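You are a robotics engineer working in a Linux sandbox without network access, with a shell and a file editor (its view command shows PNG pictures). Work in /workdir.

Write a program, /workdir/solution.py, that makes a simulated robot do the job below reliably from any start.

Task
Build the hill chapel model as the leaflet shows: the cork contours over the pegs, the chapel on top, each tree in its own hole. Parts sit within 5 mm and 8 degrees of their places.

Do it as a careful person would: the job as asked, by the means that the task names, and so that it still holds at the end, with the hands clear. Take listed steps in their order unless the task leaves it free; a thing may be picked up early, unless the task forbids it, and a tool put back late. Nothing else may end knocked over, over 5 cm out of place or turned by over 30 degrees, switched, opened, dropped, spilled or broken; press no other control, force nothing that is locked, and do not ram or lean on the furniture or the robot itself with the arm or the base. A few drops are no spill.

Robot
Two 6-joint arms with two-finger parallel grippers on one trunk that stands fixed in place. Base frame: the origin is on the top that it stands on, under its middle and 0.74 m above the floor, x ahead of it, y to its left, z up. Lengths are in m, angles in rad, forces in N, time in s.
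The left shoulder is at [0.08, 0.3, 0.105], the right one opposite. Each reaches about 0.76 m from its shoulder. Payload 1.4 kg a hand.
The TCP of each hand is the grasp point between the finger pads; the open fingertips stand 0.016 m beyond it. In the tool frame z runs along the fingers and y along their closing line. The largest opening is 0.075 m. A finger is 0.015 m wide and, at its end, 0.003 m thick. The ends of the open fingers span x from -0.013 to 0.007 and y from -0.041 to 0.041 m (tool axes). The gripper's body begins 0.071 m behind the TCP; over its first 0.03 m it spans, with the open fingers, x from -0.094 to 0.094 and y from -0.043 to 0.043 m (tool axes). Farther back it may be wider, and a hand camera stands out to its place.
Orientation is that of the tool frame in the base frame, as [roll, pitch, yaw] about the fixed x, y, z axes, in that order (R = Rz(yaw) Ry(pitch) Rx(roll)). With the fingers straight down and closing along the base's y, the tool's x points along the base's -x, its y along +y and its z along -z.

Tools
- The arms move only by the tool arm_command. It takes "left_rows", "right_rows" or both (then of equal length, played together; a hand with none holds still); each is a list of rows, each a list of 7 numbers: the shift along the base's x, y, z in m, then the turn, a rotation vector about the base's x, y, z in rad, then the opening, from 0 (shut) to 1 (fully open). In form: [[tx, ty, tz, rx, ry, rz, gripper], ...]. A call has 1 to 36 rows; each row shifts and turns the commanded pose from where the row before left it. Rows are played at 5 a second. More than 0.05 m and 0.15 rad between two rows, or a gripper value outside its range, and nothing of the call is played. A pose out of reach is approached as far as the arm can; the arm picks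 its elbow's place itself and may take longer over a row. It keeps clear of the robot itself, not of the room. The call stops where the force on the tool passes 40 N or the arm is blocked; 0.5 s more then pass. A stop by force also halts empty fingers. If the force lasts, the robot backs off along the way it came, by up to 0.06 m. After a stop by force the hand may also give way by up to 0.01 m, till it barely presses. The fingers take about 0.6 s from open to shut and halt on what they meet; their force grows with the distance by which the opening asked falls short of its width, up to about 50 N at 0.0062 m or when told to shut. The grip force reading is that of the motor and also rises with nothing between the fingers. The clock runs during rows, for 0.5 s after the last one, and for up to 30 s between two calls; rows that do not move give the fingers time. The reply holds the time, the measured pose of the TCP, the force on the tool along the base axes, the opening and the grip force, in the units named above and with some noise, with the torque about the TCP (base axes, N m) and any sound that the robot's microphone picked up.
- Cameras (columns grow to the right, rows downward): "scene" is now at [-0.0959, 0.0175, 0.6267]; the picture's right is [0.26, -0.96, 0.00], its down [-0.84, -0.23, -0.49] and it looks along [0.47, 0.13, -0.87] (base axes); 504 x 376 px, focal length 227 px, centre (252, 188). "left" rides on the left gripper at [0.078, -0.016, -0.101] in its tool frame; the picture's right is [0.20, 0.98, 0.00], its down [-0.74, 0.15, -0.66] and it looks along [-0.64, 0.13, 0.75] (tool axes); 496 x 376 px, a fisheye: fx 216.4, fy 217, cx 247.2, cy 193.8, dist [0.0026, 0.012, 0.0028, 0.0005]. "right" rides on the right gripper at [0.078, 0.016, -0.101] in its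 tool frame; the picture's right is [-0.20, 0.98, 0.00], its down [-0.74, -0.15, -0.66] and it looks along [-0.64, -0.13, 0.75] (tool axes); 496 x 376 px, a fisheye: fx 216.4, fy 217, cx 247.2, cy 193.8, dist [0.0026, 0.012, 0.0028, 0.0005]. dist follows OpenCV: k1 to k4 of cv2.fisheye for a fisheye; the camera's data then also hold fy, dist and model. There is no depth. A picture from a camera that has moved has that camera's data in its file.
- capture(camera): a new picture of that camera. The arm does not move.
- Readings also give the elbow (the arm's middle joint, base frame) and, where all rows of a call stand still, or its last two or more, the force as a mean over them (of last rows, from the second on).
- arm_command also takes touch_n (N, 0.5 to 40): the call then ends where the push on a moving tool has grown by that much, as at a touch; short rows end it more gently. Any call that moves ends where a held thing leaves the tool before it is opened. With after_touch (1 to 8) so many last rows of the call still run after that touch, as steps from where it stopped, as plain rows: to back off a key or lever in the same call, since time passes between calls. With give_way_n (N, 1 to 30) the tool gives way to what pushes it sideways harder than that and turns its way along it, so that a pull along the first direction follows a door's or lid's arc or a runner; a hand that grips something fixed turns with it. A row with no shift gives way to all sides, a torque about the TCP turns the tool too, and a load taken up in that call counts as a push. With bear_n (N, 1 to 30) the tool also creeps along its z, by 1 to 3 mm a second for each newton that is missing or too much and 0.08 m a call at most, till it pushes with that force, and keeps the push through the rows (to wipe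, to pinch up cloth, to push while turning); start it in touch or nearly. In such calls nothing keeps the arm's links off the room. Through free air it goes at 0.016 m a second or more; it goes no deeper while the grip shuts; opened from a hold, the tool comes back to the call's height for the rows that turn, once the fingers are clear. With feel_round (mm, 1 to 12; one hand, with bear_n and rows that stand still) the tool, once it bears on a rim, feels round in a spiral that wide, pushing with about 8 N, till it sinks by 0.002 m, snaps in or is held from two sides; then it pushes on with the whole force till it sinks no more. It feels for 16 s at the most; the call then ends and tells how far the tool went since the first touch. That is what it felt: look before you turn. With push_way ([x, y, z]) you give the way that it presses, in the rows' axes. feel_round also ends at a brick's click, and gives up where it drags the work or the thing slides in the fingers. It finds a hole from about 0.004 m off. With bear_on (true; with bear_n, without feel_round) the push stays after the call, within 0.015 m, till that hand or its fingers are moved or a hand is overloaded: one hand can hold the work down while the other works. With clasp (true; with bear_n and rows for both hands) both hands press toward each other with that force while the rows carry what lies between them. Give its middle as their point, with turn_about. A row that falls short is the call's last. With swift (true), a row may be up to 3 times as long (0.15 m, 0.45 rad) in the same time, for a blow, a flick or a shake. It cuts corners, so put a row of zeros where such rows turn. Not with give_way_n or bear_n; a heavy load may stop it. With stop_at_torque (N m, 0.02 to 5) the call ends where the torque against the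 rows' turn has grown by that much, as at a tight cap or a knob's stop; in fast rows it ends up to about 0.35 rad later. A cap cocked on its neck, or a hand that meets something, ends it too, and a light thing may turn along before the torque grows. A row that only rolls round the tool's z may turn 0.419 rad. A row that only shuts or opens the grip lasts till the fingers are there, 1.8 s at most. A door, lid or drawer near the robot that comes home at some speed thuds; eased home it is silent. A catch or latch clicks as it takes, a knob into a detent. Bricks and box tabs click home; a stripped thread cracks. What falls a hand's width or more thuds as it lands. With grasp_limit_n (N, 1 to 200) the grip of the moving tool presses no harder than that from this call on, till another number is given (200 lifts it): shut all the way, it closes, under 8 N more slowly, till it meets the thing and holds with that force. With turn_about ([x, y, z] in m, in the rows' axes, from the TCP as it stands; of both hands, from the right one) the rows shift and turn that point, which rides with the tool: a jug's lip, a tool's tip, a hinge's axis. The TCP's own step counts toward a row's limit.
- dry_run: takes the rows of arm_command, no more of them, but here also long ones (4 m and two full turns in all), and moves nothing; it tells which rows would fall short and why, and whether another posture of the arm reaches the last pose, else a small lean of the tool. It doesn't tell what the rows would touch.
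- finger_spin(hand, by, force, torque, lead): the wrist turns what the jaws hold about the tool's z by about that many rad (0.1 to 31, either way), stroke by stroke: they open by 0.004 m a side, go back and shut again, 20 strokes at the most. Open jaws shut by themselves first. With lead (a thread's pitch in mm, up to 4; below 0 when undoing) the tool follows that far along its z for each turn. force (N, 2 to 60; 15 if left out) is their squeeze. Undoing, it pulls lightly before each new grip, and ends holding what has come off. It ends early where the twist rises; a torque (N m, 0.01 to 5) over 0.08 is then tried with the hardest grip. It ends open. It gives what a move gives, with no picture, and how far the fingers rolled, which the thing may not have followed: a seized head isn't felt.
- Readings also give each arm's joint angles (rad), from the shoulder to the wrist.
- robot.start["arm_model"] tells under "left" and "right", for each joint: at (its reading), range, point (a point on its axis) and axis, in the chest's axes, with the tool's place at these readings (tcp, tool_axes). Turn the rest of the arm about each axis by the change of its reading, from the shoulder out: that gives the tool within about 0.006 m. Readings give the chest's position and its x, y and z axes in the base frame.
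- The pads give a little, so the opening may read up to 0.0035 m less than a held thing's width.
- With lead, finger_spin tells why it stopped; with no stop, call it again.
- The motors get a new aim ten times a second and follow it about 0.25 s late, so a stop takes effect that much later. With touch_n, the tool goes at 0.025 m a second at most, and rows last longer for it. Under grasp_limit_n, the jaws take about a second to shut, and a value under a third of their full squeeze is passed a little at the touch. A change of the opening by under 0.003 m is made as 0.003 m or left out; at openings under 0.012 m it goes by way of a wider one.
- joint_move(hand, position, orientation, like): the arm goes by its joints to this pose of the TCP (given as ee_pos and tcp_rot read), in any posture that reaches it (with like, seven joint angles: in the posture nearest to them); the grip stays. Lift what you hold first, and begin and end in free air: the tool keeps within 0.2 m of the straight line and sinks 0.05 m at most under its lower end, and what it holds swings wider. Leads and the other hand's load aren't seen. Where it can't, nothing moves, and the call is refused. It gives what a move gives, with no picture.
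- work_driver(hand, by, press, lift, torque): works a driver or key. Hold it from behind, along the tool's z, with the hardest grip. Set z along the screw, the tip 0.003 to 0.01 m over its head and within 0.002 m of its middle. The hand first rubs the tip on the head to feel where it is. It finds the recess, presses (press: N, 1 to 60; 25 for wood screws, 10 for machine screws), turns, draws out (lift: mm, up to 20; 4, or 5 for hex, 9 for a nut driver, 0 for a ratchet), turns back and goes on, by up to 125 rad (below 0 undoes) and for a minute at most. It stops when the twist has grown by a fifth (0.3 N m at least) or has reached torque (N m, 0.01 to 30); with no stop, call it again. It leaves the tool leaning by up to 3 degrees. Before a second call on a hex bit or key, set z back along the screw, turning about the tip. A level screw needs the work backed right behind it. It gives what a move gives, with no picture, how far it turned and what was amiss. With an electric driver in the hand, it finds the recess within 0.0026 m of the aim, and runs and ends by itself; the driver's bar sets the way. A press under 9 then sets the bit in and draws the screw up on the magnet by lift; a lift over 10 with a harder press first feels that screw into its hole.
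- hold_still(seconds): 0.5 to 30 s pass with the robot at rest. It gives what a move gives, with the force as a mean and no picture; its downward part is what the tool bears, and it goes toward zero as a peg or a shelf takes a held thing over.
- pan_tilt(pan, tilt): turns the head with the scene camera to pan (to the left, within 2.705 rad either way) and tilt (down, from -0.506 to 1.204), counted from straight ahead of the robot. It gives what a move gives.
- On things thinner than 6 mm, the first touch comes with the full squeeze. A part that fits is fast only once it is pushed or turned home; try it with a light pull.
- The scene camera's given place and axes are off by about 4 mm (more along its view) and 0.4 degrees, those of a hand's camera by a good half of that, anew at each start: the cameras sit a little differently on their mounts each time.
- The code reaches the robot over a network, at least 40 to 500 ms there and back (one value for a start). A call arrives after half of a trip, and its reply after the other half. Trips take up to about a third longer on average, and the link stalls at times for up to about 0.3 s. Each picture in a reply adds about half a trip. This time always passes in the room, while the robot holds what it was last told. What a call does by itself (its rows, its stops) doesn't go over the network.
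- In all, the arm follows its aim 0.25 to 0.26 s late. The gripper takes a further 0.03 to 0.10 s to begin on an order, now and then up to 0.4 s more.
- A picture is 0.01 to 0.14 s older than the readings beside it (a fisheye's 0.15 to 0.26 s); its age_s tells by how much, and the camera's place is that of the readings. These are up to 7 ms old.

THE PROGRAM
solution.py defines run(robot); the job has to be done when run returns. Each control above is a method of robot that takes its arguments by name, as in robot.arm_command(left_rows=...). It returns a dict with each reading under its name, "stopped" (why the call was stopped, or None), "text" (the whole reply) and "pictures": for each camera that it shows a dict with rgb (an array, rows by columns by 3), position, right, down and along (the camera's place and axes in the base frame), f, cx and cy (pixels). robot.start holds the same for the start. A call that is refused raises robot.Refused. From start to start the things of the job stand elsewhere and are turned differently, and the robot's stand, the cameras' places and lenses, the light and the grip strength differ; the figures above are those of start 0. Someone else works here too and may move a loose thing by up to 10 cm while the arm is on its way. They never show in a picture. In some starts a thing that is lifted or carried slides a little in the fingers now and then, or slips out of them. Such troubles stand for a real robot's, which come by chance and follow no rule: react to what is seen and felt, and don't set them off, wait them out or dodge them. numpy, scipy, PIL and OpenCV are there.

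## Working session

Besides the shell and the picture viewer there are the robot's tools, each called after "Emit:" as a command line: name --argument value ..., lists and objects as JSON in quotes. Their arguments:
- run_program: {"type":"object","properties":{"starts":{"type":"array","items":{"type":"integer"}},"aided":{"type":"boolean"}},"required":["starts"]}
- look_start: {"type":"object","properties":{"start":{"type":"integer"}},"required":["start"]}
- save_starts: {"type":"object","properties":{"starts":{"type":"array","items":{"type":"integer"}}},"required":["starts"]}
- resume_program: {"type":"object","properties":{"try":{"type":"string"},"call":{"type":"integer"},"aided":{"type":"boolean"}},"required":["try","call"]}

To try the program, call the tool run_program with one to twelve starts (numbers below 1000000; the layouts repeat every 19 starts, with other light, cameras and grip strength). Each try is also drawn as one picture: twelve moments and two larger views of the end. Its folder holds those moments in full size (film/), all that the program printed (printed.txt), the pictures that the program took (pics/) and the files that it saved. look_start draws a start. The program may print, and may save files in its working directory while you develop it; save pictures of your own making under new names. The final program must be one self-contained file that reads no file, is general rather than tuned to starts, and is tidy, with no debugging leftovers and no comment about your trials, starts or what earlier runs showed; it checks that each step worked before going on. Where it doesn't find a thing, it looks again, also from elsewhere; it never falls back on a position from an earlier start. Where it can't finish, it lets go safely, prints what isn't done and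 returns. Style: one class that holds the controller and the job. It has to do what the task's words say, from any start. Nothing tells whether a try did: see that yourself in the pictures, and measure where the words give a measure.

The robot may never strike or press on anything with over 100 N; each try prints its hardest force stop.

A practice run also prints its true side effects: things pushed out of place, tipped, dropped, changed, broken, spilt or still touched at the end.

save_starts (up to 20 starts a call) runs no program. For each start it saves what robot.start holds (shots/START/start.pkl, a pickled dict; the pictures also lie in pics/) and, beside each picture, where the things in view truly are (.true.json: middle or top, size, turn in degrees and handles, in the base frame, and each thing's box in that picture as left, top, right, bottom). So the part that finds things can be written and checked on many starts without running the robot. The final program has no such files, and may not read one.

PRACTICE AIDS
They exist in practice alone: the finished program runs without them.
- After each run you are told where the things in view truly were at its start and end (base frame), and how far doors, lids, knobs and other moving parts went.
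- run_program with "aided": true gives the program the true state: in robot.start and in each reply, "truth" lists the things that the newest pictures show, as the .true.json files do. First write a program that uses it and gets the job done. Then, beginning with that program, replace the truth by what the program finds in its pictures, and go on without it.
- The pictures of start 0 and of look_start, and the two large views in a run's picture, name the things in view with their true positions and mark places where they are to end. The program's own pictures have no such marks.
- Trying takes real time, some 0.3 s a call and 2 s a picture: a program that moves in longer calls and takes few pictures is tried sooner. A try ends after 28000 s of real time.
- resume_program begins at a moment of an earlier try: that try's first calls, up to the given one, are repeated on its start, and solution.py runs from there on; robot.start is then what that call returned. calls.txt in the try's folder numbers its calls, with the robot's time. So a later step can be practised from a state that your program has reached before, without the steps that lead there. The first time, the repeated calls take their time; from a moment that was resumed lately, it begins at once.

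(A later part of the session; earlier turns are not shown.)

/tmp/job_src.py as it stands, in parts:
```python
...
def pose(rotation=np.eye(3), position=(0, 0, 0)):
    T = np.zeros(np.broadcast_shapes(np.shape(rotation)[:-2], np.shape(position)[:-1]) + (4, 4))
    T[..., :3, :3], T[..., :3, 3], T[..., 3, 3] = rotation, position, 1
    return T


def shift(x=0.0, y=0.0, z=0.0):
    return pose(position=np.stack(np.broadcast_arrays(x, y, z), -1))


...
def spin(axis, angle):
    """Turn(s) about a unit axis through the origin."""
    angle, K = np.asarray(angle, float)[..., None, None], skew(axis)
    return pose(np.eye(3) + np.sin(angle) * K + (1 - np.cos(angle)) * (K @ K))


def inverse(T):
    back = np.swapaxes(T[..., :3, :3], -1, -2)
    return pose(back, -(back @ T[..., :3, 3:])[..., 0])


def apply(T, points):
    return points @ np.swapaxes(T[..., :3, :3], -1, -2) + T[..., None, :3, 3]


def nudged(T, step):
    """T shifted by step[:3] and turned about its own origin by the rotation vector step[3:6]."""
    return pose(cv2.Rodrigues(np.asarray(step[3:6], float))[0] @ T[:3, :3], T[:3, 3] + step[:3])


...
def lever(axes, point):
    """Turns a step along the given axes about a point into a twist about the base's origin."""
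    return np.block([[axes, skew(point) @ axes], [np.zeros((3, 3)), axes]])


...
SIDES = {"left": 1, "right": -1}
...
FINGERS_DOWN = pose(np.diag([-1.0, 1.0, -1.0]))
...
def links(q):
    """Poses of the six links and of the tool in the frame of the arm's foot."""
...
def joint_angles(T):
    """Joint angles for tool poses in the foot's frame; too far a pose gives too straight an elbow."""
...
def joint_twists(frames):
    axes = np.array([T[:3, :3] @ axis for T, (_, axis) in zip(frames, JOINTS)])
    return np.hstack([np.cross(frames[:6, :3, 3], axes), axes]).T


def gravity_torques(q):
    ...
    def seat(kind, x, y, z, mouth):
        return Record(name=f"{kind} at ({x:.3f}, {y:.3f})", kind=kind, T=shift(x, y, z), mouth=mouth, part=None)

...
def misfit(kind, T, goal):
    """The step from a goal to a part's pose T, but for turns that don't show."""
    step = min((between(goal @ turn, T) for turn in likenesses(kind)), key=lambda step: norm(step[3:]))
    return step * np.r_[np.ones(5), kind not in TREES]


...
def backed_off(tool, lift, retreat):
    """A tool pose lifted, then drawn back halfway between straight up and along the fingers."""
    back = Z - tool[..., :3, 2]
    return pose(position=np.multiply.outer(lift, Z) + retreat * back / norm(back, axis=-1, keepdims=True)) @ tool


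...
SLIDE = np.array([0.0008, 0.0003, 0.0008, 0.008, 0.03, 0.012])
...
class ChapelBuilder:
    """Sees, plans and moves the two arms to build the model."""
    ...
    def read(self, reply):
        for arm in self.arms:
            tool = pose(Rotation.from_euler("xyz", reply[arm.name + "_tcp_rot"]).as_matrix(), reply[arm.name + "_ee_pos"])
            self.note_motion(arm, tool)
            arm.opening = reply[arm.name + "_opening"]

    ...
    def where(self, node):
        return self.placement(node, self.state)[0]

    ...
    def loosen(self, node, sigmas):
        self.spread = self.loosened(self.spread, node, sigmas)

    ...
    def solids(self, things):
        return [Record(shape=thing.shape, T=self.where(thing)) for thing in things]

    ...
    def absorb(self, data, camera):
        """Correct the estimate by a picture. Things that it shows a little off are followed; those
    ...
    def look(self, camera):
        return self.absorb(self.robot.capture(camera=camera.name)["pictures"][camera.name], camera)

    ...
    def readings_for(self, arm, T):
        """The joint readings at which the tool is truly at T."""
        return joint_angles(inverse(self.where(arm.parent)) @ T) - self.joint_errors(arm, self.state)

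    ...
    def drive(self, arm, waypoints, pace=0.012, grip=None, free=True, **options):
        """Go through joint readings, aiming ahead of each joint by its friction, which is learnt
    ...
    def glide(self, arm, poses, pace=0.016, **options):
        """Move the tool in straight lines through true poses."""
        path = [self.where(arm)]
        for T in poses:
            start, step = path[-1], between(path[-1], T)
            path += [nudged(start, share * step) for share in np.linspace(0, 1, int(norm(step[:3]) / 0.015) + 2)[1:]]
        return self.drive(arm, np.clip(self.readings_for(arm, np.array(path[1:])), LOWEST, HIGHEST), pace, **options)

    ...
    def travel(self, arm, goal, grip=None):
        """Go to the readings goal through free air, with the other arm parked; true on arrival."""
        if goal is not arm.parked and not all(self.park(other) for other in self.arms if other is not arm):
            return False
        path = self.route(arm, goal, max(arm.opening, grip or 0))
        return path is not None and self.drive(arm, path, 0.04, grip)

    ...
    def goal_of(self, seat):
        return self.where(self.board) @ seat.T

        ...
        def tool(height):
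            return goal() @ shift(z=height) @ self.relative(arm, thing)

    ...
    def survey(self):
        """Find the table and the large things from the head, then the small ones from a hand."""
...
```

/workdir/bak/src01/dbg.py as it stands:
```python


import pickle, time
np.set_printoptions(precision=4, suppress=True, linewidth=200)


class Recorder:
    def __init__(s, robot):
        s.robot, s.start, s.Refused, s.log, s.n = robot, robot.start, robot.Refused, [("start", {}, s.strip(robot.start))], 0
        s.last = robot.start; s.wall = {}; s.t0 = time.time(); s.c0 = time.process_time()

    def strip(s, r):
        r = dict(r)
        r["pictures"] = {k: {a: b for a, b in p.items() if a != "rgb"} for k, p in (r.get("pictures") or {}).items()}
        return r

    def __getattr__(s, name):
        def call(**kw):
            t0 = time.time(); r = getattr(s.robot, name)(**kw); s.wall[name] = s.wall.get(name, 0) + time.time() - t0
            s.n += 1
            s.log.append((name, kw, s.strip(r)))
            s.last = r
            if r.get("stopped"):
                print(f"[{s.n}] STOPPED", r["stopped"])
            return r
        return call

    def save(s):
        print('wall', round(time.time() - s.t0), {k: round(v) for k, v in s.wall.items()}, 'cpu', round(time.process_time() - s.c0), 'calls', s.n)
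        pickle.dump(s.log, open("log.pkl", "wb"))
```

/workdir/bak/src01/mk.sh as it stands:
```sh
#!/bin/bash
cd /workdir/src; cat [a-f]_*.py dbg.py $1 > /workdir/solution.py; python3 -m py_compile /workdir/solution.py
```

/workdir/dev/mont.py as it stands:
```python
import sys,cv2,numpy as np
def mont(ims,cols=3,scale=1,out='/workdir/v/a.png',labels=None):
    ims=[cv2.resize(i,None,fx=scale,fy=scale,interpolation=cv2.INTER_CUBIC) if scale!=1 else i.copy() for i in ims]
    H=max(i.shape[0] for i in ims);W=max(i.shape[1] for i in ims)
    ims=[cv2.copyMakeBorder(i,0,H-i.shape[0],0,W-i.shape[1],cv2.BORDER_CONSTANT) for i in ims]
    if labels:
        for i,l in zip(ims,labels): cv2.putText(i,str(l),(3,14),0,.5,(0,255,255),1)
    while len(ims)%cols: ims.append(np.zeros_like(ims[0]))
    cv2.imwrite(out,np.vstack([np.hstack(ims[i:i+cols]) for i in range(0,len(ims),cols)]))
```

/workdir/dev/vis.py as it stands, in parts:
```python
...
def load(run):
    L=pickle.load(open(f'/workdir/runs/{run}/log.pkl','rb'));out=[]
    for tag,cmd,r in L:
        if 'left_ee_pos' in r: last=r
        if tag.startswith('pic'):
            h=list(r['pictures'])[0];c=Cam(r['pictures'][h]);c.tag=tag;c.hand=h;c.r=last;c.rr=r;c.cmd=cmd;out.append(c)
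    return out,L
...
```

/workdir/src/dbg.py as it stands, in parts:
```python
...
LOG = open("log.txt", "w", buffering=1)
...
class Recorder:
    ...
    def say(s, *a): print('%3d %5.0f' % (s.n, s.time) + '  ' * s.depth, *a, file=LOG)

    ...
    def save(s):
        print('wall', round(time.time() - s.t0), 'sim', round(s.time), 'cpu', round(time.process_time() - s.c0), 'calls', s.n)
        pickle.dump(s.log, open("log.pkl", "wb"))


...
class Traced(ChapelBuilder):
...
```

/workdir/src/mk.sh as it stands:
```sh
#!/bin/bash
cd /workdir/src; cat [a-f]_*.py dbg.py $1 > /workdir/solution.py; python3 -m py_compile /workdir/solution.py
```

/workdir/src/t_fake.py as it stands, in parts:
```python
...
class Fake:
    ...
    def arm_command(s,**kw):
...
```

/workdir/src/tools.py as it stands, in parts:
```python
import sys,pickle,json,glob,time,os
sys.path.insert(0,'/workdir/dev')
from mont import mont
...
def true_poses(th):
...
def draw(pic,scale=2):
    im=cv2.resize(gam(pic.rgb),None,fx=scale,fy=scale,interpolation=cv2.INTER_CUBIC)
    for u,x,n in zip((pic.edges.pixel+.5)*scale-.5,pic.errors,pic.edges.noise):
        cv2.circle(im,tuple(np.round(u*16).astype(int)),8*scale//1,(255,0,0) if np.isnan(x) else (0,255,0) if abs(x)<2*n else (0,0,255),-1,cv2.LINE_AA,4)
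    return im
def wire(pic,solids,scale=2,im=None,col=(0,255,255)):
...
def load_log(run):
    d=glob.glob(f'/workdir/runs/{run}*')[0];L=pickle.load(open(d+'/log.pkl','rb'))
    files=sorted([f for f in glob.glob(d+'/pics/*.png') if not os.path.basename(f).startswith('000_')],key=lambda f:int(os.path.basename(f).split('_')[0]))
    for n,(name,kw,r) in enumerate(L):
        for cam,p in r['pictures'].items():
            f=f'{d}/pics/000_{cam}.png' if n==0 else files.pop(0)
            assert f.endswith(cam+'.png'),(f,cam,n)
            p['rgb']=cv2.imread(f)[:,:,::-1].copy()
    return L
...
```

```bash
cd /workdir/runs; sed -n 10,75p 010_start0/log.txt | cut -c1-170; echo ...; tail -12 010_start0/log.txt | cut -c1-170; echo; tail -6 010_start3/log.txt | cut -c1-170
```

```text
  3     5   look 0.96
  4    12   travel left True [-5.  -0.5 86.4 74.2  0.  -0. ] err [ 2.4 -1.9  2.  -0.1 -0.7  0.8]
  5    12   look 0.83
  6    15   travel left True [-26.5  31.1  55.3  83.7  17.2 -53.5] err [  0.3 -15.7   3.8   6.8  -9.2  -0.3]
  7    15   look 0.90
  8    20   travel left True [-12.   30.3  55.3  83.8 -13.7  47. ] err [-1.8  4.2 -0.2 -5.6  6.6 -9. ]
  9    20   look 0.89
  9    20   search tower 579.6 128.4 0.0 0.0 0.0 52.7
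  9    20   search spire 639.6 192.9 0.0 0.0 0.0 21.1
  9    20   search nave 489.1 64.9 0.0 0.0 0.0 44.4
  9    20 survey -> None
  9    20 mount largest largest at (0.000, 0.000)
  9    20   plan left at [-3.4 33.9 18.6] z [ 0.3  0.  -0.9] spot None
  9    20   take left largest
 10    28     travel left True [ 21.6  36.6  65.4  61.7  10.2 -26.4] err [ -1.8   9.4 -12.4   7.8  -6.2   8.5]
 11    28     look 0.92 largest 313/338 | upd 1.7 -1.2 3.4 -0.5 0.4 -0.1
 12    30     glide -1.0 -2.1 3.6 -0.0 -0.1 -0.1 F [-1. -0.  1.] open 52.0
 13    30     look 0.96 largest 357/366 | upd -0.6 0.2 0.7 -0.2 0.0 -0.1
 15    32     settle -1.4 -2.8 3.9 -0.1 -0.2 -0.2 => 0.5 0.1 -0.4 0.6 -0.3 -0.0 n 2 F [-0. -0.  1.]
 16    34     glide -1.1 0.1 0.5 -0.0 0.1 0.0 F [-5. -2.  2.] open 52.0
 16    34     settle -1.1 0.1 0.5 -0.0 0.1 0.0 => -1.1 0.1 0.5 -0.0 0.1 0.0 n 0 F [-5. -2.  2.]
 18    37     glide -4.0 2.0 -4.8 -0.2 1.0 0.4 F [-2. -0. -2.] open 34.6
 18    37   put left largest at (0.000, 0.000)
 18    37     carry left
 19    40       travel left True [ -8.9  -2.1  95.8  75.3  17.  -51.2] err [ 14.4  -3.7  10.9  -4.  -10.   14.9]
 20    40       look 0.92 largest 373/374 rack 20/38 | upd -0.4 0.2 -0.2 -0.0 0.0 0.3
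 20    40     lower left
 21    43       glide -2.3 0.6 -2.6 0.2 1.0 -0.3 F [-1. -1. -0.] open 34.6
 22    43       look 0.91 largest 370/371 rack 16/32 | upd 0.1 0.0 -0.1 -0.0 0.0 0.0 | off -2.6 -0.6 65.0 0.1 1.1 -0.5
 23    45       settle -2.6 -0.6 0.0 0.1 1.1 -0.5 => 0.2 0.1 0.6 0.2 0.5 0.1 n 1 F [ 1.  0. -0.]
 24    45       look 0.91 largest 367/375 birch 1 12/21 | upd -0.0 -0.0 -0.0 -0.0 -0.0 0.0 | off 0.1 0.0 65.4 0.2 0.5 0.1
 24    45       settle 0.1 0.0 0.9 0.2 0.5 0.1 => 0.1 0.0 0.9 0.2 0.5 0.1 n 0 F 0
 25    46       settle 0.1 0.0 7.4 0.2 0.5 0.1 => -0.1 0.0 0.5 0.2 0.5 0.1 n 1 F [2. 1. 1.]
 26    48       settle -0.1 0.0 8.5 0.2 0.5 0.1 => 0.4 0.0 0.7 0.2 0.2 0.1 n 1 F [2. 0. 1.]
 27    48       look 0.88 largest 342/353 rack 19/33 | upd 0.0 -0.0 -0.0 -0.0 0.0 0.0 | off -0.0 -0.1 50.3 0.1 0.3 0.0
 28    50       glide 0.2 0.1 -0.8 0.2 0.3 0.1 F [ 0. -1.  2.] open 34.6
 30    54     glide 0.1 -1.3 -2.0 0.1 -0.2 0.4 F [-4.  1. -3.] open 43.5
 31    54     look 0.83 largest 232/270 | upd -1.0 -0.3 0.4 0.1 -0.2 -0.0 | off 0.4 -0.0 0.0 -0.0 -0.1 0.0
 31    54 mount large large at (0.000, 0.000)
 31    54   plan left at [-38.8   1.5  18.3] z [-0.  -0.2 -1. ] spot None
 31    54   take left large
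 32    60     travel left True [-77.  -15.7 126.2  62.3   6.  -31.7] err [-11.9  -6.4 -10.2   2.6   9.3 -14.6]
 33    60     look 0.84 large 304/359 | upd -0.0 0.4 -1.0 0.1 -0.2 0.2
 34    63     glide -1.0 1.1 -1.8 0.4 -0.0 -0.3 F [-2.  2.  0.] open 66.6
 35    63     look 0.85 large 343/385 | upd -1.1 -1.0 -0.7 -0.0 -0.2 -0.1
 36    64     settle -0.9 2.5 -2.7 0.5 0.1 -0.4 => 0.1 0.3 -0.2 -0.6 -0.2 -0.8 n 1 F [-1. -2.  1.]
 37    66     glide -0.0 0.5 1.3 -0.2 -0.1 0.1 F [-2. -0.  4.] open 66.4
 37    66     settle -0.0 0.5 1.3 -0.2 -0.1 0.1 => -0.0 0.5 1.3 -0.2 -0.1 0.1 n 0 F [-2. -0.  4.]
 39    69     glide 0.0 1.7 -1.1 0.6 0.3 0.4 F [ 1.  1. -3.] open 49.4
 39    69   put left large at (0.000, 0.000)
 39    69     carry left
 40    73       travel left True [-15.    5.6  87.9  80.7  -4.   30.2] err [ -2.1  -5.5  22.8  -8.    5.  -13.8]
 41    73       look 0.83 baseboard 108/188 large 308/350 | upd -1.2 0.1 -1.4 0.0 -0.4 0.1 | off -6.5 4.7 109.0 0.2 0.6 0.7
 41    73     lower left
 42    76       glide 1.8 1.7 -0.3 -0.0 -0.1 0.5 F [1. 1. 0.] open 49.4
 43    76       look 0.78 large 256/350 | upd 0.0 -0.0 -0.1 0.0 -0.0 0.0 | off 1.0 2.6 58.1 0.1 0.2 0.5
 45    78       settle 1.0 2.6 3.1 0.1 0.2 0.5 => 0.5 -0.0 -1.3 -0.6 1.0 0.3 n 2 F [ 2. -0. -0.]
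 46    78       look 0.81 large 253/342 | upd 0.0 -0.0 -0.0 0.0 0.0 0.0 | off 0.7 -0.1 53.2 -0.6 1.1 0.1
 48    81       settle 0.7 -0.1 -1.3 -0.6 1.1 0.1 => 0.2 -0.0 -0.4 -0.6 1.1 0.2 n 2 F [ 2. -1. -0.]
 49    82       settle 0.2 -0.0 6.1 -0.6 1.1 0.2 => -0.3 0.2 -0.2 -0.7 0.3 0.3 n 1 F [4. 0. 2.]
 50    83       settle -0.3 0.2 7.8 -0.7 0.3 0.3 => -0.3 0.1 -0.5 -0.8 0.0 0.2 n 1 F [ 2. -0.  0.]
 51    83       look 0.78 large 221/323 | upd -0.0 -0.0 0.0 -0.0 -0.0 0.0 | off -0.2 0.4 39.4 -0.8 0.0 0.1
 52    86       glide 0.3 0.1 1.7 -0.5 0.0 0.2 F [-0.  1.  2.] open 49.4
 54    90     glide -1.0 -1.7 0.1 -0.0 -0.4 -0.5 F [-3. -1. -3.] open 58.4
 55    90     look 0.81 large 121/167 tower 18/33 | upd 0.3 -0.0 -0.3 0.0 -0.0 -0.1 | off 0.0 0.3 0.4 0.0 -0.0 0.1
 55    90 mount medium medium at (0.000, 0.000)
...
124   190   put right smallest at (0.000, 0.000)
124   190     carry right
125   194       travel right True [45.4 18.8 90.4 65.1 -5.3 65.2] err [ -1.8  -4.7   3.9 -21.1   0.9  -1.6]
126   194       look 0.83 smallest 190/223 | upd -1.5 -0.1 -0.8 -0.2 -0.4 0.3
126   194     lower right
127   196       glide 1.1 3.0 -0.7 0.4 -0.4 -0.1 F [0. 1. 3.] open 53.0
128   196       look 0.84 smallest 192/223 | upd -0.0 -0.0 0.1 0.0 -0.1 -0.1
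130   199       settle 2.0 3.5 3.7 0.5 -0.6 0.0 => -0.6 0.1 -1.0 -0.5 0.2 0.3 n 2 F [-1. -0.  1.]
131   200       settle -0.6 0.1 2.0 -0.5 0.2 0.3 => -0.3 0.3 0.7 -0.5 0.1 -0.3 n 1 F [-0.  1.  1.]
133   203     glide 0.2 -2.6 -4.2 -0.3 0.4 -0.1 F [-2. -3. -2.] open 61.9
133   203   NO PLAN
133   203 mount -> False

 76   110       glide -0.6 0.3 -1.0 -0.0 -0.0 -0.2 F [2. 2. 1.] open 44.2
 78   114     glide 0.1 -1.0 1.2 0.1 -0.3 -0.4 F [-2. -1. -2.] open 53.2
 79   114     look 0.78 medium 117/173 nave 19/41 | upd 3.3 -0.5 7.6 0.2 -0.5 0.1 | off -0.9 0.4 1.2 -0.3 -0.2 -0.1
 79   114 mount small small at (0.000, 0.000)
 79   114   NO PLAN
 79   114 mount -> False
```

```bash
cd /workdir/runs; grep -n "mount\|plan\|LOST\|STOP\|SOUND\|->" 010_start2/log.txt | cut -c1-170; awk '/mount smallest/{f=1} f' 010_start2/log.txt | head -42 | cut -c1-170
```

```text
20:  9    19 survey -> None
21:  9    19 mount largest largest at (0.000, 0.000)
22:  9    19   plan left at [-41.2   2.5  18.5] z [-0.  -0.3 -1. ] spot None
25: 11    25     look 0.87 largest 343/364 LOST nave | upd 3.0 -1.7 2.2 -0.1 0.7 -0.2
48: 33    52 mount large large at (0.000, 0.000)
49: 33    52   plan left at [ -2.4 -45.2  18. ] z [ 0.1  0.  -1. ] spot None
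54: 37    59     look 0.93 large 331/368 LOST tower | upd -0.6 0.7 0.3 -0.1 -0.1 -0.1
75: 55    81 mount medium medium at (0.000, 0.000)
76: 55    81   plan left at [-36.2   2.5  18.5] z [-0.  -0.3 -1. ] spot None
98: 75   108       look 0.72 medium 191/291 LOST large | upd 0.0 -0.0 -0.0 0.0 0.0 0.0 | off -0.9 0.3 28.7 -0.6 -0.2 -0.2
102: 79   114 mount small small at (0.000, 0.000)
103: 79   114   plan left at [-33.6   6.   18. ] z [-0.  -0.6 -0.8] spot [552. 476.]
123: 97   141   plan left at [-33.6   3.4  18.6] z [-0.  -0.3 -0.9] spot None
145:117   164       look 0.71 largest 144/255 small 184/270 LOST medium | upd -0.1 0.0 0.1 -0.0 -0.1 -0.0 | off -0.2 0.3 19.6 0.5 -0.5 -0.2
149:121   169 mount smallest smallest at (0.000, 0.000)
150:121   169   plan right at [-7.5 -0.3 17.1] z [ 0.7  0.  -0.7] spot None
154:124   177     look 0.80 small 16/39 smallest 165/165 LOST spire | upd -11.3 2.3 4.4 -0.0 -1.8 -0.9
156:126   179     look 0.74 baseboard 53/136 small 11/30 smallest 178/178 LOST largest | upd -0.6 1.7 -1.3 -0.0 -0.2 0.1
202:179   232     lower -> False
203:179   232   put -> False
205:179   232   set_aside -> None
206:179   232 mount -> False
121   169 mount smallest smallest at (0.000, 0.000)
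121   169   plan right at [-7.5 -0.3 17.1] z [ 0.7  0.  -0.7] spot None
121   169   take right smallest
122   173     travel left True [ -0.5 -17.2  64.2  85.9   0.    0. ] err [-9.7  2.3  0.1 -7.9  7.7  7.3]
123   177     travel right True [ 31.5  -0.6 124.2  14.4  17.7 -18.6] err [-7.1 -7.9 13.3  1.   1.  -4.2]
124   177     look 0.80 small 16/39 smallest 165/165 LOST spire | upd -11.3 2.3 4.4 -0.0 -1.8 -0.9
125   179     glide -0.4 -0.1 -3.9 -0.1 0.7 0.3 F [-0. -1.  2.] open 69.9
126   179     look 0.74 baseboard 53/136 small 11/30 smallest 178/178 LOST largest | upd -0.6 1.7 -1.3 -0.0 -0.2 0.1
128   182     settle 1.1 -0.5 -5.3 -0.4 0.7 0.4 => -0.1 -0.9 -0.7 0.2 0.6 0.4 n 2 F [ 2.  1. -2.]
129   183     glide -0.5 -0.6 0.8 0.0 -0.0 -0.1 F [-0.  0.  2.] open 69.9
129   183     settle -0.5 -0.6 0.8 0.0 -0.0 -0.1 => -0.5 -0.6 0.8 0.0 -0.0 -0.1 n 0 F [-0.  0.  2.]
131   187     glide -1.1 -0.2 -1.6 0.3 0.2 -0.1 F [ 1.  2. -1.] open 52.4
131   187   put right smallest at (0.000, 0.000)
131   187     carry right
132   190       travel right True [65.1 39.9 49.5 43.3 -6.4  6.5] err [ -0.9 -12.2  13.2 -11.2   7.8  -5.6]
133   190       look 0.76 small 128/215 smallest 98/159 | upd -0.1 -0.3 -0.4 0.3 -0.1 0.1
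133   190     lower right
134   193       glide 0.8 2.1 1.2 0.8 -0.2 -0.2 F [-4. -8. -2.] open 52.4
135   193       look 0.67 small 90/211 smallest 100/157 | upd 0.1 -0.0 -0.1 0.1 0.2 0.0 | off -0.1 3.2 32.0 0.6 -0.2 -0.0
137   195       settle -0.1 3.2 7.0 0.6 -0.2 -0.0 => -1.1 0.4 1.1 -0.0 -0.1 -0.2 n 2 F [-3. -5.  0.]
138   195       look 0.64 small 65/195 smallest 94/150 | upd 0.0 -0.0 -0.0 0.1 0.0 -0.0 | off -0.3 0.2 23.7 -0.5 0.0 -0.3
138   195       settle -0.3 0.2 -0.8 -0.5 0.0 -0.3 => -0.3 0.2 -0.8 -0.5 0.0 -0.3 n 0 F 0
139   196       settle -0.3 0.2 5.7 -0.5 0.0 -0.3 => -0.4 -0.6 2.3 -1.0 0.2 -0.1 n 1 F [-4. -7. -2.]
140   198       settle -0.4 -0.6 10.3 -1.0 0.2 -0.1 => -0.6 -0.4 10.4 -1.0 0.2 -0.1 n 1 F [1. 3. 4.]
141   198       look 0.66 small 63/185 smallest 101/154 | upd -0.1 -0.0 0.1 -0.0 0.0 0.0 | off 0.0 0.8 20.1 -1.1 0.2 0.1
142   199       glide -0.3 -0.2 0.2 0.1 -0.0 -0.0 F [-4. -7. -3.] open 52.4
143   200       glide -0.3 2.0 -0.3 0.0 0.2 -0.0 F [4. 8. 2.] open 52.4
144   200       look 0.64 small 65/202 smallest 95/152 | upd 0.0 0.0 0.0 -0.0 0.0 -0.1 | off -0.4 2.3 26.8 -0.4 0.3 0.2
146   202       settle -0.4 2.3 1.8 -0.4 0.3 0.2 => 1.0 2.3 4.9 0.1 -0.6 0.3 n 2 F [2. 3. 2.]
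147   202       look 0.64 small 75/214 smallest 94/155 | upd 0.0 0.0 -0.0 -0.0 0.0 0.0 | off 1.4 2.8 29.2 -0.2 -0.5 0.4
150   206       settle 1.4 2.8 4.7 -0.2 -0.5 0.4 => -0.3 0.3 0.7 -0.6 -0.1 0.3 n 3 F [-1. -2. -1.]
151   207       settle -0.3 0.3 7.2 -0.6 -0.1 0.3 => 0.7 1.9 5.2 -0.3 -0.3 0.3 n 1 F [2. 2. 2.]
152   208       settle 0.7 1.9 13.2 -0.3 -0.3 0.3 => 1.9 4.3 13.1 0.7 -0.7 0.1 n 1 F [4. 7. 4.]
153   208       look 0.64 small 75/202 smallest 94/154 | upd 0.0 0.0 -0.1 0.0 0.2 -0.1 | off 2.1 4.7 22.8 0.2 -0.6 0.3
154   210       glide 0.4 0.6 0.4 0.2 -0.1 -0.1 F [-3. -6. -2.] open 52.4
155   211       glide -0.4 1.0 -2.1 -0.1 0.1 0.0 F [4. 7. 1.] open 52.4
156   211       look 0.65 small 67/199 smallest 96/153 | upd -0.0 0.0 0.0 -0.0 0.0 -0.0 | off -0.2 2.0 25.3 -0.3 0.2 0.2
157   212       settle -0.2 2.0 0.3 -0.3 0.2 0.2 => -0.2 0.1 0.3 -0.4 -0.0 -0.1 n 1 F [-2. -3. -2.]
158   212       look 0.64 small 66/199 smallest 96/153 | upd 0.0 -0.0 0.0 0.0 0.0 -0.0 | off 0.1 0.7 25.3 -0.4 -0.0 0.0
162   217       settle 0.1 0.7 0.8 -0.4 -0.0 0.0 => -0.3 -0.1 -1.6 -0.5 -0.1 0.2 n 4 F [-0. -0.  1.]
163   218       settle -0.3 -0.1 4.9 -0.5 -0.1 0.2 => 0.4 1.2 4.5 -0.1 -0.4 0.1 n 1 F [-1. -2.  1.]
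164   218       settle 0.4 1.2 12.5 -0.1 -0.4 0.1 => -0.1 0.5 11.1 0.3 -0.4 0.0 n 1 F [3. 3. 5.]
```

```bash
cd /workdir/src; cat > m.py <<'E'
import sys,glob,cv2
sys.path.insert(0,'/workdir/dev')
from mont import mont
# usage: m.py out cols scale run n n n [run n n]
out,cols,scale=sys.argv[1],int(sys.argv[2]),float(sys.argv[3]);ims=[];crop=None
for a in sys.argv[4:]:
    if ',' in a: crop=list(map(int,a.split(',')))
    elif '_' in a or '/' in a: run=a if '/' in a else '/workdir/runs/'+a
    else:
        im=cv2.imread('%s/fit%03d.jpg'%(run,int(a)))
        if crop: im=im[crop[1]:crop[3],crop[0]:crop[2]]
        im=cv2.resize(im,None,fx=scale,fy=scale,interpolation=cv2.INTER_AREA if scale<1 else cv2.INTER_CUBIC);cv2.putText(im,a,(5,20),0,.7,(255,255,255),2);ims.append(im)
mont(ims,cols,1,f'/workdir/v/{out}.png')
E
python3 m.py c07 2 0.8 010_start2 11 117 126 138
```

```text
(no output)
```

View /workdir/v/c07.png

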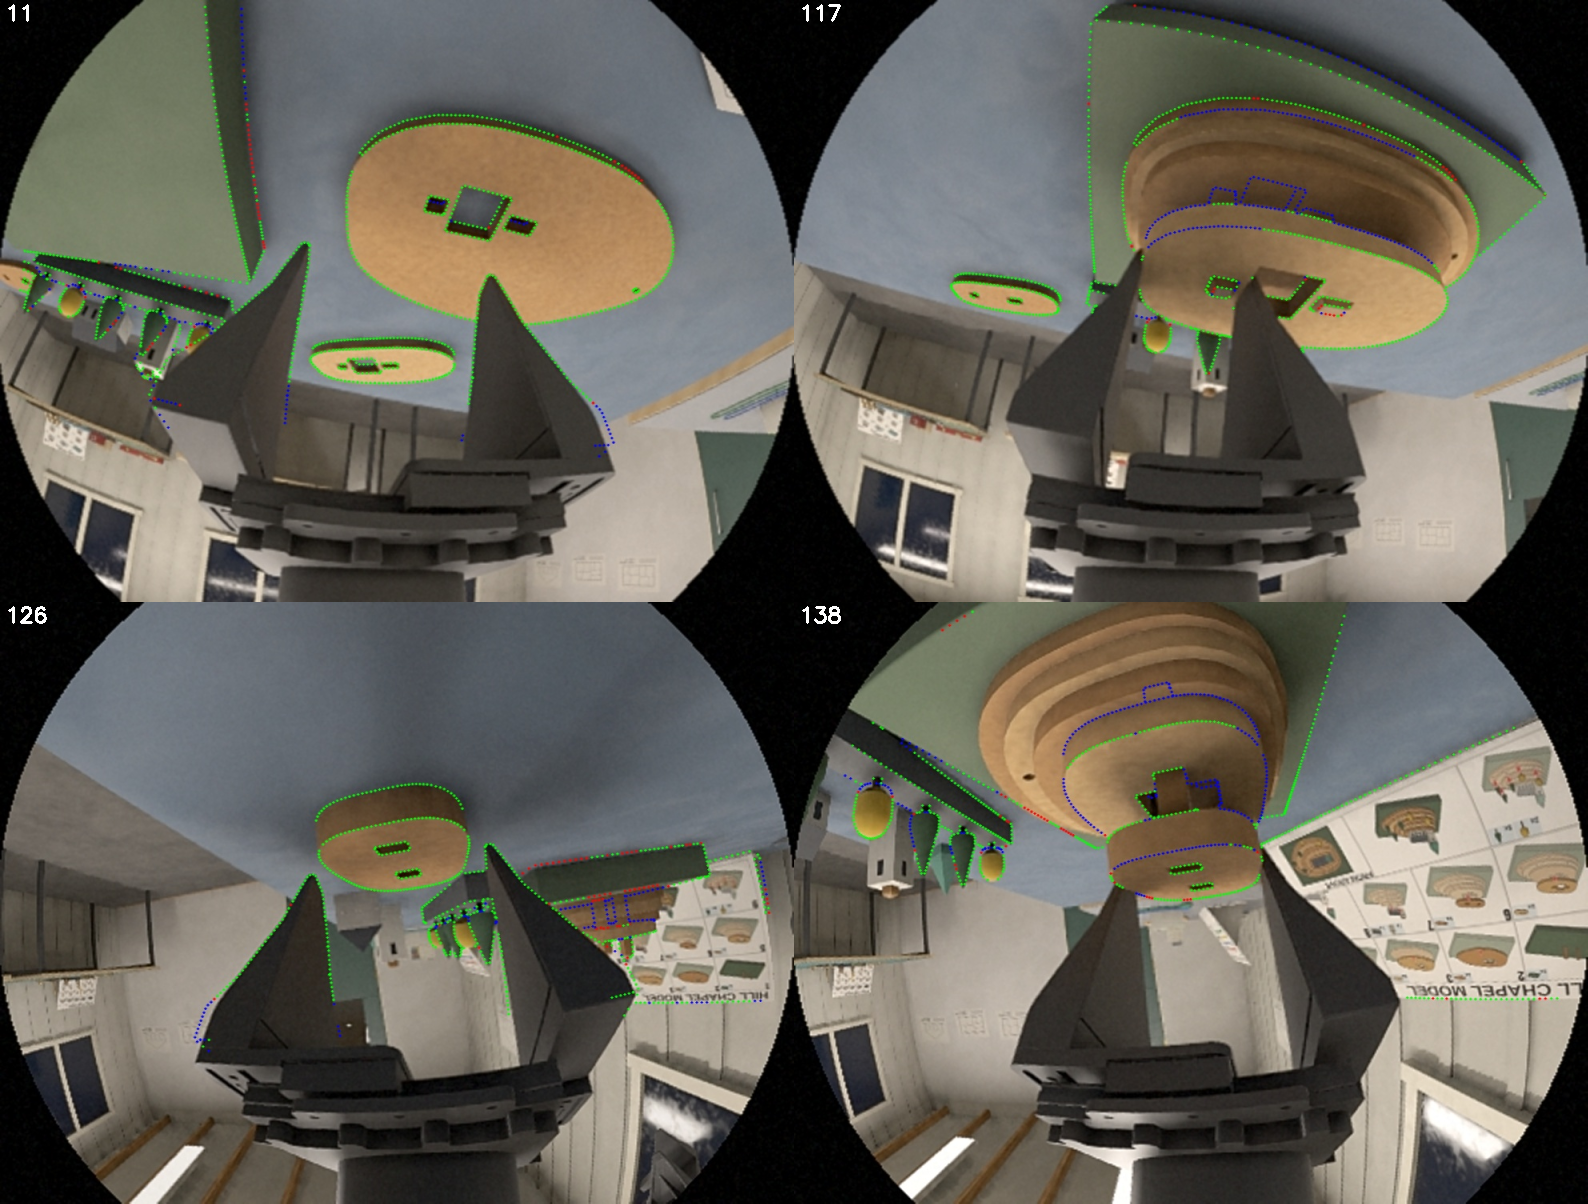

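```bash
cd /workdir/src; cat >> tools.py <<'E'
def md(s): return ' '.join('%.1f' % v for v in np.r_[s[:3] * 1e3, np.degrees(s[3:])])
def restore(run,n):
    b=ChapelBuilder.__new__(ChapelBuilder);vars(b).update(pickle.load(open(f'/workdir/runs/{run}/state{n:03d}.pkl','rb')));return b
def replay(b,L,a,z,hook=None):
    for n in range(a+1,z+1):
        name,kw,r=L[n]
        if name=='capture':
            c=kw['camera'];cam=b.scene if c=='scene' else [a for a in b.arms if a.name==c][0].camera
            if c!='scene' and cam.parent.held: b.loosen(cam.parent.held,SLIDE)
            pic=b.absorb(r['pictures'][c],cam)
            if hook: hook(n,pic,r)
        else: b.read(r)
E
cat > t5.py <<'E'
from tools import *
run='010_start2';L=load_log(run);print(sorted(os.path.basename(f) for f in glob.glob(f'/workdir/runs/{run}/state*')))
for fix in (0,1):
    b=restore(run,133);t,seat=b.focus;ims=[]
    def hook(n,pic,r):
        U=true_poses(r['truth'])
        print(n,'est',md(misfit(t.kind,b.where(t),b.goal_of(seat))),'| true',md(misfit(t.kind,U[t.kind],U['baseboard']@seat.T)),{k:(int(pic.found[k]),int(pic.expected[k])) for k in pic.found if pic.expected[k]>15})
        if n==138: cv2.imwrite('/workdir/v/c08.png',wire(pic,b.solids([b.board]),3,draw(pic,3))[:700,350:1150])
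    if fix:
        for x in b.things.values(): x.sure=True
    replay(b,L,133,153,hook)
E
python3 t5.py | cut -c1-260
```

```text
['state009.pkl', 'state021.pkl', 'state033.pkl', 'state042.pkl', 'state055.pkl', 'state065.pkl', 'state079.pkl', 'state091.pkl', 'state106.pkl', 'state121.pkl', 'state133.pkl']
135 est -0.1 3.2 32.0 0.6 -0.2 -0.0 | true 1.6 3.6 29.0 0.0 0.0 1.0 {'baseboard': (111, 166), 'leaflet': (82, 87), 'small': (90, 211), 'smallest': (100, 157), 'rack': (91, 103), 'birch 1': (36, 49), 'spruce 2': (31, 44), 'spruce 3': (33, 38), 'birch 2': (18, 2
138 est -0.3 0.2 23.7 -0.5 0.0 -0.3 | true 0.4 -0.3 23.0 0.0 0.0 0.0 {'baseboard': (93, 143), 'leaflet': (81, 86), 'small': (65, 195), 'smallest': (95, 150), 'rack': (90, 104), 'birch 1': (37, 51), 'spruce 2': (31, 43), 'spruce 3': (31, 37), 'birch 2': (18, 27
141 est -0.2 0.6 20.2 -1.0 0.2 -0.0 | true 0.6 0.6 18.0 0.0 0.0 1.0 {'baseboard': (98, 145), 'leaflet': (77, 82), 'small': (64, 186), 'smallest': (101, 154), 'rack': (89, 104), 'birch 1': (36, 50), 'spruce 2': (35, 45), 'spruce 3': (30, 37), 'birch 2': (18, 27
144 est -0.5 2.2 26.9 -0.3 0.3 0.1 | true 0.6 1.6 26.0 0.0 0.0 1.0 {'baseboard': (96, 148), 'leaflet': (80, 84), 'small': (66, 203), 'smallest': (95, 152), 'rack': (93, 107), 'birch 1': (35, 49), 'spruce 2': (31, 43), 'spruce 3': (33, 39), 'birch 2': (19, 28)}
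147 est 1.3 2.7 29.2 -0.2 -0.4 0.3 | true 2.6 2.6 28.0 0.0 0.0 1.0 {'baseboard': (101, 154), 'leaflet': (80, 85), 'small': (76, 213), 'smallest': (93, 155), 'rack': (93, 105), 'birch 1': (35, 50), 'spruce 2': (33, 44), 'spruce 3': (32, 37), 'birch 2': (18, 27)
153 est 2.0 4.7 22.7 0.2 -0.6 0.2 | true 3.6 4.6 22.0 0.0 0.0 1.0 {'baseboard': (88, 137), 'leaflet': (81, 85), 'small': (75, 203), 'smallest': (93, 154), 'rack': (89, 104), 'birch 1': (35, 50), 'spruce 2': (31, 46), 'spruce 3': (31, 37), 'birch 2': (18, 27)}
135 est 0.1 3.4 32.1 0.7 -0.2 -0.0 | true 1.6 3.6 29.0 0.0 0.0 1.0 {'baseboard': (102, 144), 'leaflet': (83, 87), 'largest': (124, 154), 'large': (111, 152), 'medium': (107, 133), 'small': (135, 167), 'smallest': (100, 157), 'rack': (91, 103), 'birch 1': (36, 
138 est -0.0 0.3 23.7 -0.5 0.1 -0.3 | true 0.4 -0.3 23.0 0.0 0.0 0.0 {'baseboard': (88, 105), 'leaflet': (81, 85), 'largest': (169, 201), 'large': (129, 163), 'medium': (101, 135), 'small': (108, 156), 'smallest': (96, 151), 'rack': (87, 103), 'birch 1': (38, 
141 est 0.1 0.7 20.2 -1.0 0.2 -0.0 | true 0.6 0.6 18.0 0.0 0.0 1.0 {'baseboard': (92, 111), 'leaflet': (79, 83), 'largest': (178, 209), 'large': (128, 166), 'medium': (97, 137), 'small': (104, 148), 'smallest': (102, 154), 'rack': (88, 103), 'birch 1': (36, 50
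144 est -0.4 2.3 27.0 -0.3 0.3 0.1 | true 0.6 1.6 26.0 0.0 0.0 1.0 {'baseboard': (90, 113), 'leaflet': (81, 86), 'largest': (156, 183), 'large': (129, 163), 'medium': (102, 135), 'small': (116, 161), 'smallest': (95, 152), 'rack': (92, 106), 'birch 1': (35, 49
147 est 1.5 2.7 29.3 -0.2 -0.4 0.3 | true 2.6 2.6 28.0 0.0 0.0 1.0 {'baseboard': (90, 126), 'leaflet': (81, 85), 'largest': (126, 158), 'large': (119, 163), 'medium': (100, 132), 'small': (121, 167), 'smallest': (91, 155), 'rack': (93, 107), 'birch 1': (35, 49
153 est 2.3 4.7 22.8 0.3 -0.5 0.2 | true 3.6 4.6 22.0 0.0 0.0 1.0 {'baseboard': (85, 102), 'leaflet': (82, 86), 'largest': (150, 177), 'large': (136, 171), 'medium': (111, 138), 'small': (118, 165), 'smallest': (93, 153), 'rack': (88, 102), 'birch 1': (36, 51)
```

View /workdir/v/c08.png

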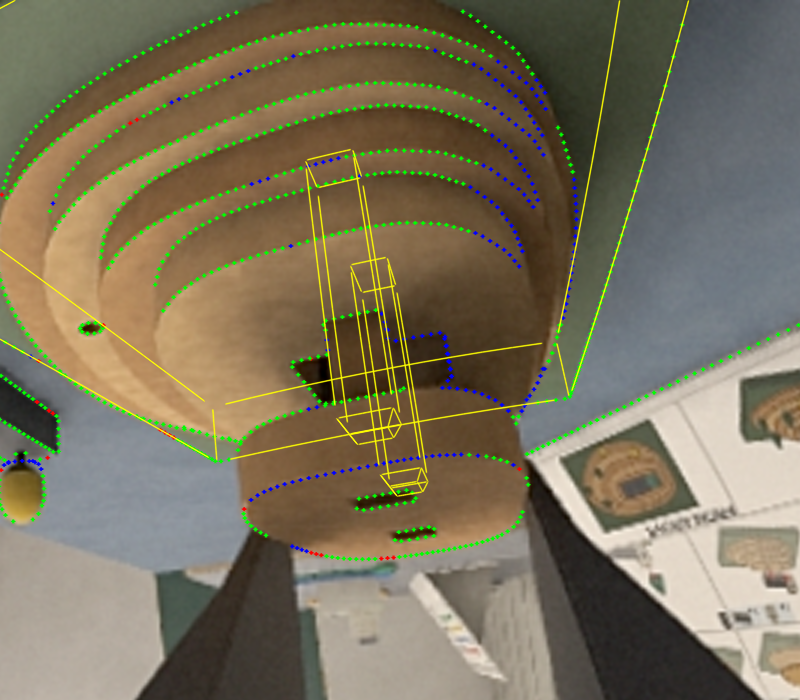

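```bash
cd /workdir/src; cat > t6.py <<'E'
from tools import *
for run in ('010_start0','010_start2','010_start3'):
  L=pickle.load(open(f'/workdir/runs/{run}/log.pkl','rb'))
  for h in SIDES:
    foot=shift(.06,.3*SIDES[h]);tool=lambda r:pose(Rotation.from_euler('xyz',r[h+'_tcp_rot']).as_matrix(),r[h+'_ee_pos'])
    C=tool(L[0][2]);D=[];Tq=[];Q=[]
    for name,kw,r in L[1:]:
        if h+'_rows' not in kw: continue
        for w in kw[h+'_rows']: C=nudged(C,np.array(w))
        q=joint_angles(inverse(foot)@tool(r));c=joint_angles(inverse(foot)@C);fr=links(q)
        J=lever(np.eye(3),-fr[-1][:3,3])@joint_twists(fr)
        D.append(c-q);Tq.append(-J.T@np.r_[r[h+'_contact_force'],r[h+'_wrist_torque']]);Q.append(q)
    D,Tq,Q=map(np.array,(D,Tq,Q))
    if len(D)<12: continue
    G=np.array([gravity_torques(q) for q in Q]);out=[]
    for j in range(6):
        A=np.c_[D[:,j],np.ones(len(D)),G[:,j]];k=np.linalg.lstsq(A,Tq[:,j],rcond=None)[0];out.append('%.0f(%.2f/%.2f)'%(k[0],(A@k-Tq[:,j]).std(),Tq[:,j].std()))
    print(run,h,len(D),out)
E
python3 t6.py
```

```text
010_start0 left 79 ['31(0.22/0.26)', '9(0.62/0.63)', '37(0.86/0.96)', '-7(0.70/0.70)', '-2(0.12/0.12)', '5(0.09/0.09)']
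010_start0 right 15 ['9(0.16/0.16)', '41(0.39/0.54)', '86(0.44/0.86)', '-15(0.36/0.42)', '6(0.09/0.11)', '7(0.06/0.07)']
010_start2 left 85 ['28(0.24/0.26)', '16(0.66/0.68)', '51(0.87/1.05)', '-26(0.74/0.78)', '-5(0.11/0.12)', '5(0.08/0.08)']
010_start2 right 43 ['6(0.24/0.24)', '-1(1.22/1.22)', '80(0.99/1.58)', '-57(0.95/1.19)', '6(0.08/0.09)', '2(0.04/0.04)']
010_start3 left 53 ['22(0.26/0.28)', '16(0.50/0.54)', '54(0.62/0.81)', '-22(0.52/0.54)', '-6(0.12/0.13)', '6(0.08/0.09)']
```

```bash
cd /workdir/src; cat > t6.py <<'E'
from tools import *
for run in ('010_start0','010_start2','010_start3','005_start0','004_start0','003_start1'):
  L=pickle.load(open(f'/workdir/runs/{run}/log.pkl','rb'))
  for h in SIDES:
    try:
        foot=shift(.06,.3*SIDES[h]);tool=lambda r:pose(Rotation.from_euler('xyz',r[h+'_tcp_rot']).as_matrix(),r[h+'_ee_pos'])
        C=tool(L[0][2]);A=[];W=[]
        for name,kw,r in L[1:]:
            if r.get('stopped'): break
            if h+'_rows' not in kw: continue
            for w in kw[h+'_rows']: C=nudged(C,np.array(w))
            q=joint_angles(inverse(foot)@tool(r));c=joint_angles(inverse(foot)@C);fr=links(q)
            J=lever(np.eye(3),-fr[-1][:3,3])@joint_twists(fr);Ji=-np.linalg.inv(J.T)
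            A.append(np.c_[Ji*(c-q),Ji,Ji*gravity_torques(q)]);W.append(np.r_[r[h+'_contact_force'],r[h+'_wrist_torque']])
    except Exception as e: print(run,e);continue
    A,W=np.array(A),np.array(W)
    if len(A)<12: continue
    for sel in (slice(0,3),slice(3,6)):
        a,w=A[:,sel].reshape(-1,18),W[:,sel].ravel();k=np.linalg.lstsq(a,w,rcond=1e-6)[0];print(run,h,len(A),k[:6].round(1),'res %.2f of %.2f max %.1f'%((a@k-w).std(),w.std(),abs(w).max()))
E
python3 t6.py
```

```text
010_start0 left 79 [ 33.4  16.6   8.  -30.7  -7.   -2.7] res 1.79 of 2.04 max 11.2
010_start0 left 79 [-1.3 -0.3 -0.2  0.9  3.5  3.7] res 0.04 of 0.04 max 0.1
010_start0 right 15 [ 47.4  18.5  42.3   7.9 -66.2  -6.6] res 0.78 of 1.57 max 4.6
010_start0 right 15 [-15.8   0.6   3.6   0.9   5.2   5.8] res 0.03 of 0.05 max 0.1
010_start2 left 85 [11.5 11.9  8.   8.3 23.  -4.8] res 1.93 of 2.25 max 13.7
010_start2 left 85 [-1.8 -0.5 -0.3  2.2  4.3  1. ] res 0.04 of 0.04 max 0.1
010_start2 right 43 [  1.6  20.   23.8 -13.5 -35.   57.7] res 1.90 of 3.16 max 7.8
010_start2 right 43 [ 0.5 -0.8  1.3 -0.7  2.3  3.8] res 0.03 of 0.04 max 0.2
010_start3 left 53 [21.2 27.5 26.8  2.5 79.6  3.6] res 1.19 of 1.68 max 5.2
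010_start3 left 53 [-1.  -0.5  0.9  2.4  3.   3.4] res 0.03 of 0.05 max 0.1
```

```bash
cd /workdir/src; cat > x3.py <<'E'


def run(robot):
    R = Recorder(robot)
    np.set_printoptions(precision=2)
    try:
        b = Traced(R); b.survey()
        for arm, tilt in zip(b.arms, (0.25, 0.7)):
            P = apply(b.where(b.board), np.array([[0.07 if arm.side > 0 else -0.05, -0.06, 0.03]]))[0]
            yaw = np.arctan2(*(P - b.where(arm.parent)[:3, 3])[1::-1])
            T = shift(*P) @ spin(Z, yaw) @ spin(Y, -tilt) @ FINGERS_DOWN @ shift(-0.005, 0, -0.016)
            b.travel(arm, b.readings_for(arm, backed_off(T, 0.06, 0)), 0); b.look(arm.camera)
            b.glide(arm, [backed_off(T, 0.0, 0)])
            h = arm.name; p0 = np.array(R.last[h + '_ee_pos'])
            def cmd(label, rows, **k):
                t = R.time; r = R.arm_command(**{h + '_rows': [[*w, 0, 0, 0, 0] for w in rows]}, **k); b.read(r)
                R.say(label, 'dt %.1f' % (R.time - t), 'dp', (np.array(r[h + '_ee_pos']) - p0) * 1e3, 'F', np.array(r[h + '_contact_force']), 'M', np.array(r[h + '_wrist_torque']), 'c-q', (arm.command - arm.q) * 1e3 if label == 'K' else '')
                return r
            still = [[0, 0, 0]] * 2
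            for i in range(6): cmd('down', [[0, 0, -.005]] + still)
            cmd('up', [[0, 0, .015]] * 2 + still)
            base = arm.command.copy(); fr = links(arm.q); J = lever(np.eye(3), -apply(fr[-1], np.array([[.005, 0, .016]]))[0]) @ joint_twists(fr)
            R.say('J', J[2])
            for K, f in (([80, 80, 80, 10, 10, 10], 5), ([80, 80, 80, 10, 10, 10], 10), ([80, 80, 80, 40, 10, 10], 10)):
                b.drive(arm, [base - arm.bias - J[2] * f / K], free=False); cmd('K', still)
            b.glide(arm, [backed_off(T, 0.02, 0)]); b.glide(arm, [backed_off(T, 0.002, 0)])
            r = cmd('bear', [[0, 0, 0]] * 6, bear_n=10, push_way=[0, 0, -1]); R.say(r['text'])
            cmd('after', still); cmd('lift', [[0, 0, .015]] * 2 + still); cmd('back', [[0, 0, -.01]] + still)
            r = cmd('touch', [[0, 0, -.01]] * 6, touch_n=12); R.say(r['text'])
            cmd('after', still); cmd('lift', [[0, 0, .015]] * 2 + still); cmd('back', [[0, 0, -.01]] + still)
            r = R.dry_run(**{h + '_rows': [[0, 0, 0, 0, 0, 0, 0], [1, 0, 0, 0, 0, 0, 0]]}); R.say(r['text'])
            arm.command = arm.q + arm.bias
    except Exception:
        traceback.print_exc(file=LOG); print(traceback.format_exc()[-400:])
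    finally:
        R.save()
E
./mk.sh x3.py
```

```text
(no output)
```

Emit:
run_program --starts '[0]' --aided true

```text
start 0: the program ran to its end; ended at 110 s after 64 calls; force stops 0; side effects: none; picture: runs/011_start0/film.png
truly, at the start (base frame, m): hill model baseboard middle [0.408, 0.264, 0.046], turned 41.0 degrees; largest cork contour middle [0.561, 0.481, 0.005], turned 46.0 degrees; large cork contour middle [0.155, 0.138, 0.005], turned 42.0 degrees; medium cork contour middle [0.255, -0.006, 0.005], turned 34.0 degrees; small cork contour middle [0.644, 0.345, 0.005], turned 53.0 degrees; smallest cork contour middle [0.308, -0.129, 0.005], turned 34.0 degrees; model chapel nave middle [0.481, 0.061, 0.022], turned 44.0 degrees; model chapel tower middle [0.572, 0.124, 0.033], turned 53.0 degrees; model chapel spire middle [0.632, 0.188, 0.025], turned 21.0 degrees; model spruce middle [0.418, 0.086, 0.036], turned 45.0 degrees; model spruce middle [0.484, 0.152, 0.036], turned 45.0 degrees; model spruce middle [0.518, 0.185, 0.036], turned 45.0 degrees; model birch middle [0.451, 0.119, 0.029], turned 45.0 degrees; model birch middle [0.551, 0.219, 0.029], turned 45.0 degrees; hill chapel leaflet middle [0.293, 0.569, 0.133], turned 31.0 degrees
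truly, at the end (base frame, m): hill model baseboard middle [0.408, 0.264, 0.046], turned 41.0 degrees; largest cork contour middle [0.561, 0.481, 0.005], turned 46.0 degrees; large cork contour middle [0.155, 0.138, 0.005], turned 42.0 degrees; medium cork contour middle [0.255, -0.006, 0.005], turned 34.0 degrees; small cork contour middle [0.644, 0.345, 0.005], turned 53.0 degrees; smallest cork contour middle [0.308, -0.129, 0.005], turned 34.0 degrees; model chapel nave middle [0.481, 0.061, 0.022], turned 44.0 degrees; model chapel tower middle [0.572, 0.124, 0.033], turned 53.0 degrees; model chapel spire middle [0.632, 0.188, 0.025], turned 21.0 degrees; model spruce middle [0.418, 0.086, 0.036], turned 45.0 degrees; model spruce middle [0.484, 0.152, 0.036], turned 45.0 degrees; model spruce middle [0.518, 0.185, 0.036], turned 45.0 degrees; model birch middle [0.451, 0.119, 0.029], turned 45.0 degrees; model birch middle [0.551, 0.219, 0.029], turned 45.0 degrees; hill chapel leaflet middle [0.293, 0.569, 0.133], turned 31.0 degrees
wall 115 sim 110 cpu 11 calls 64
```

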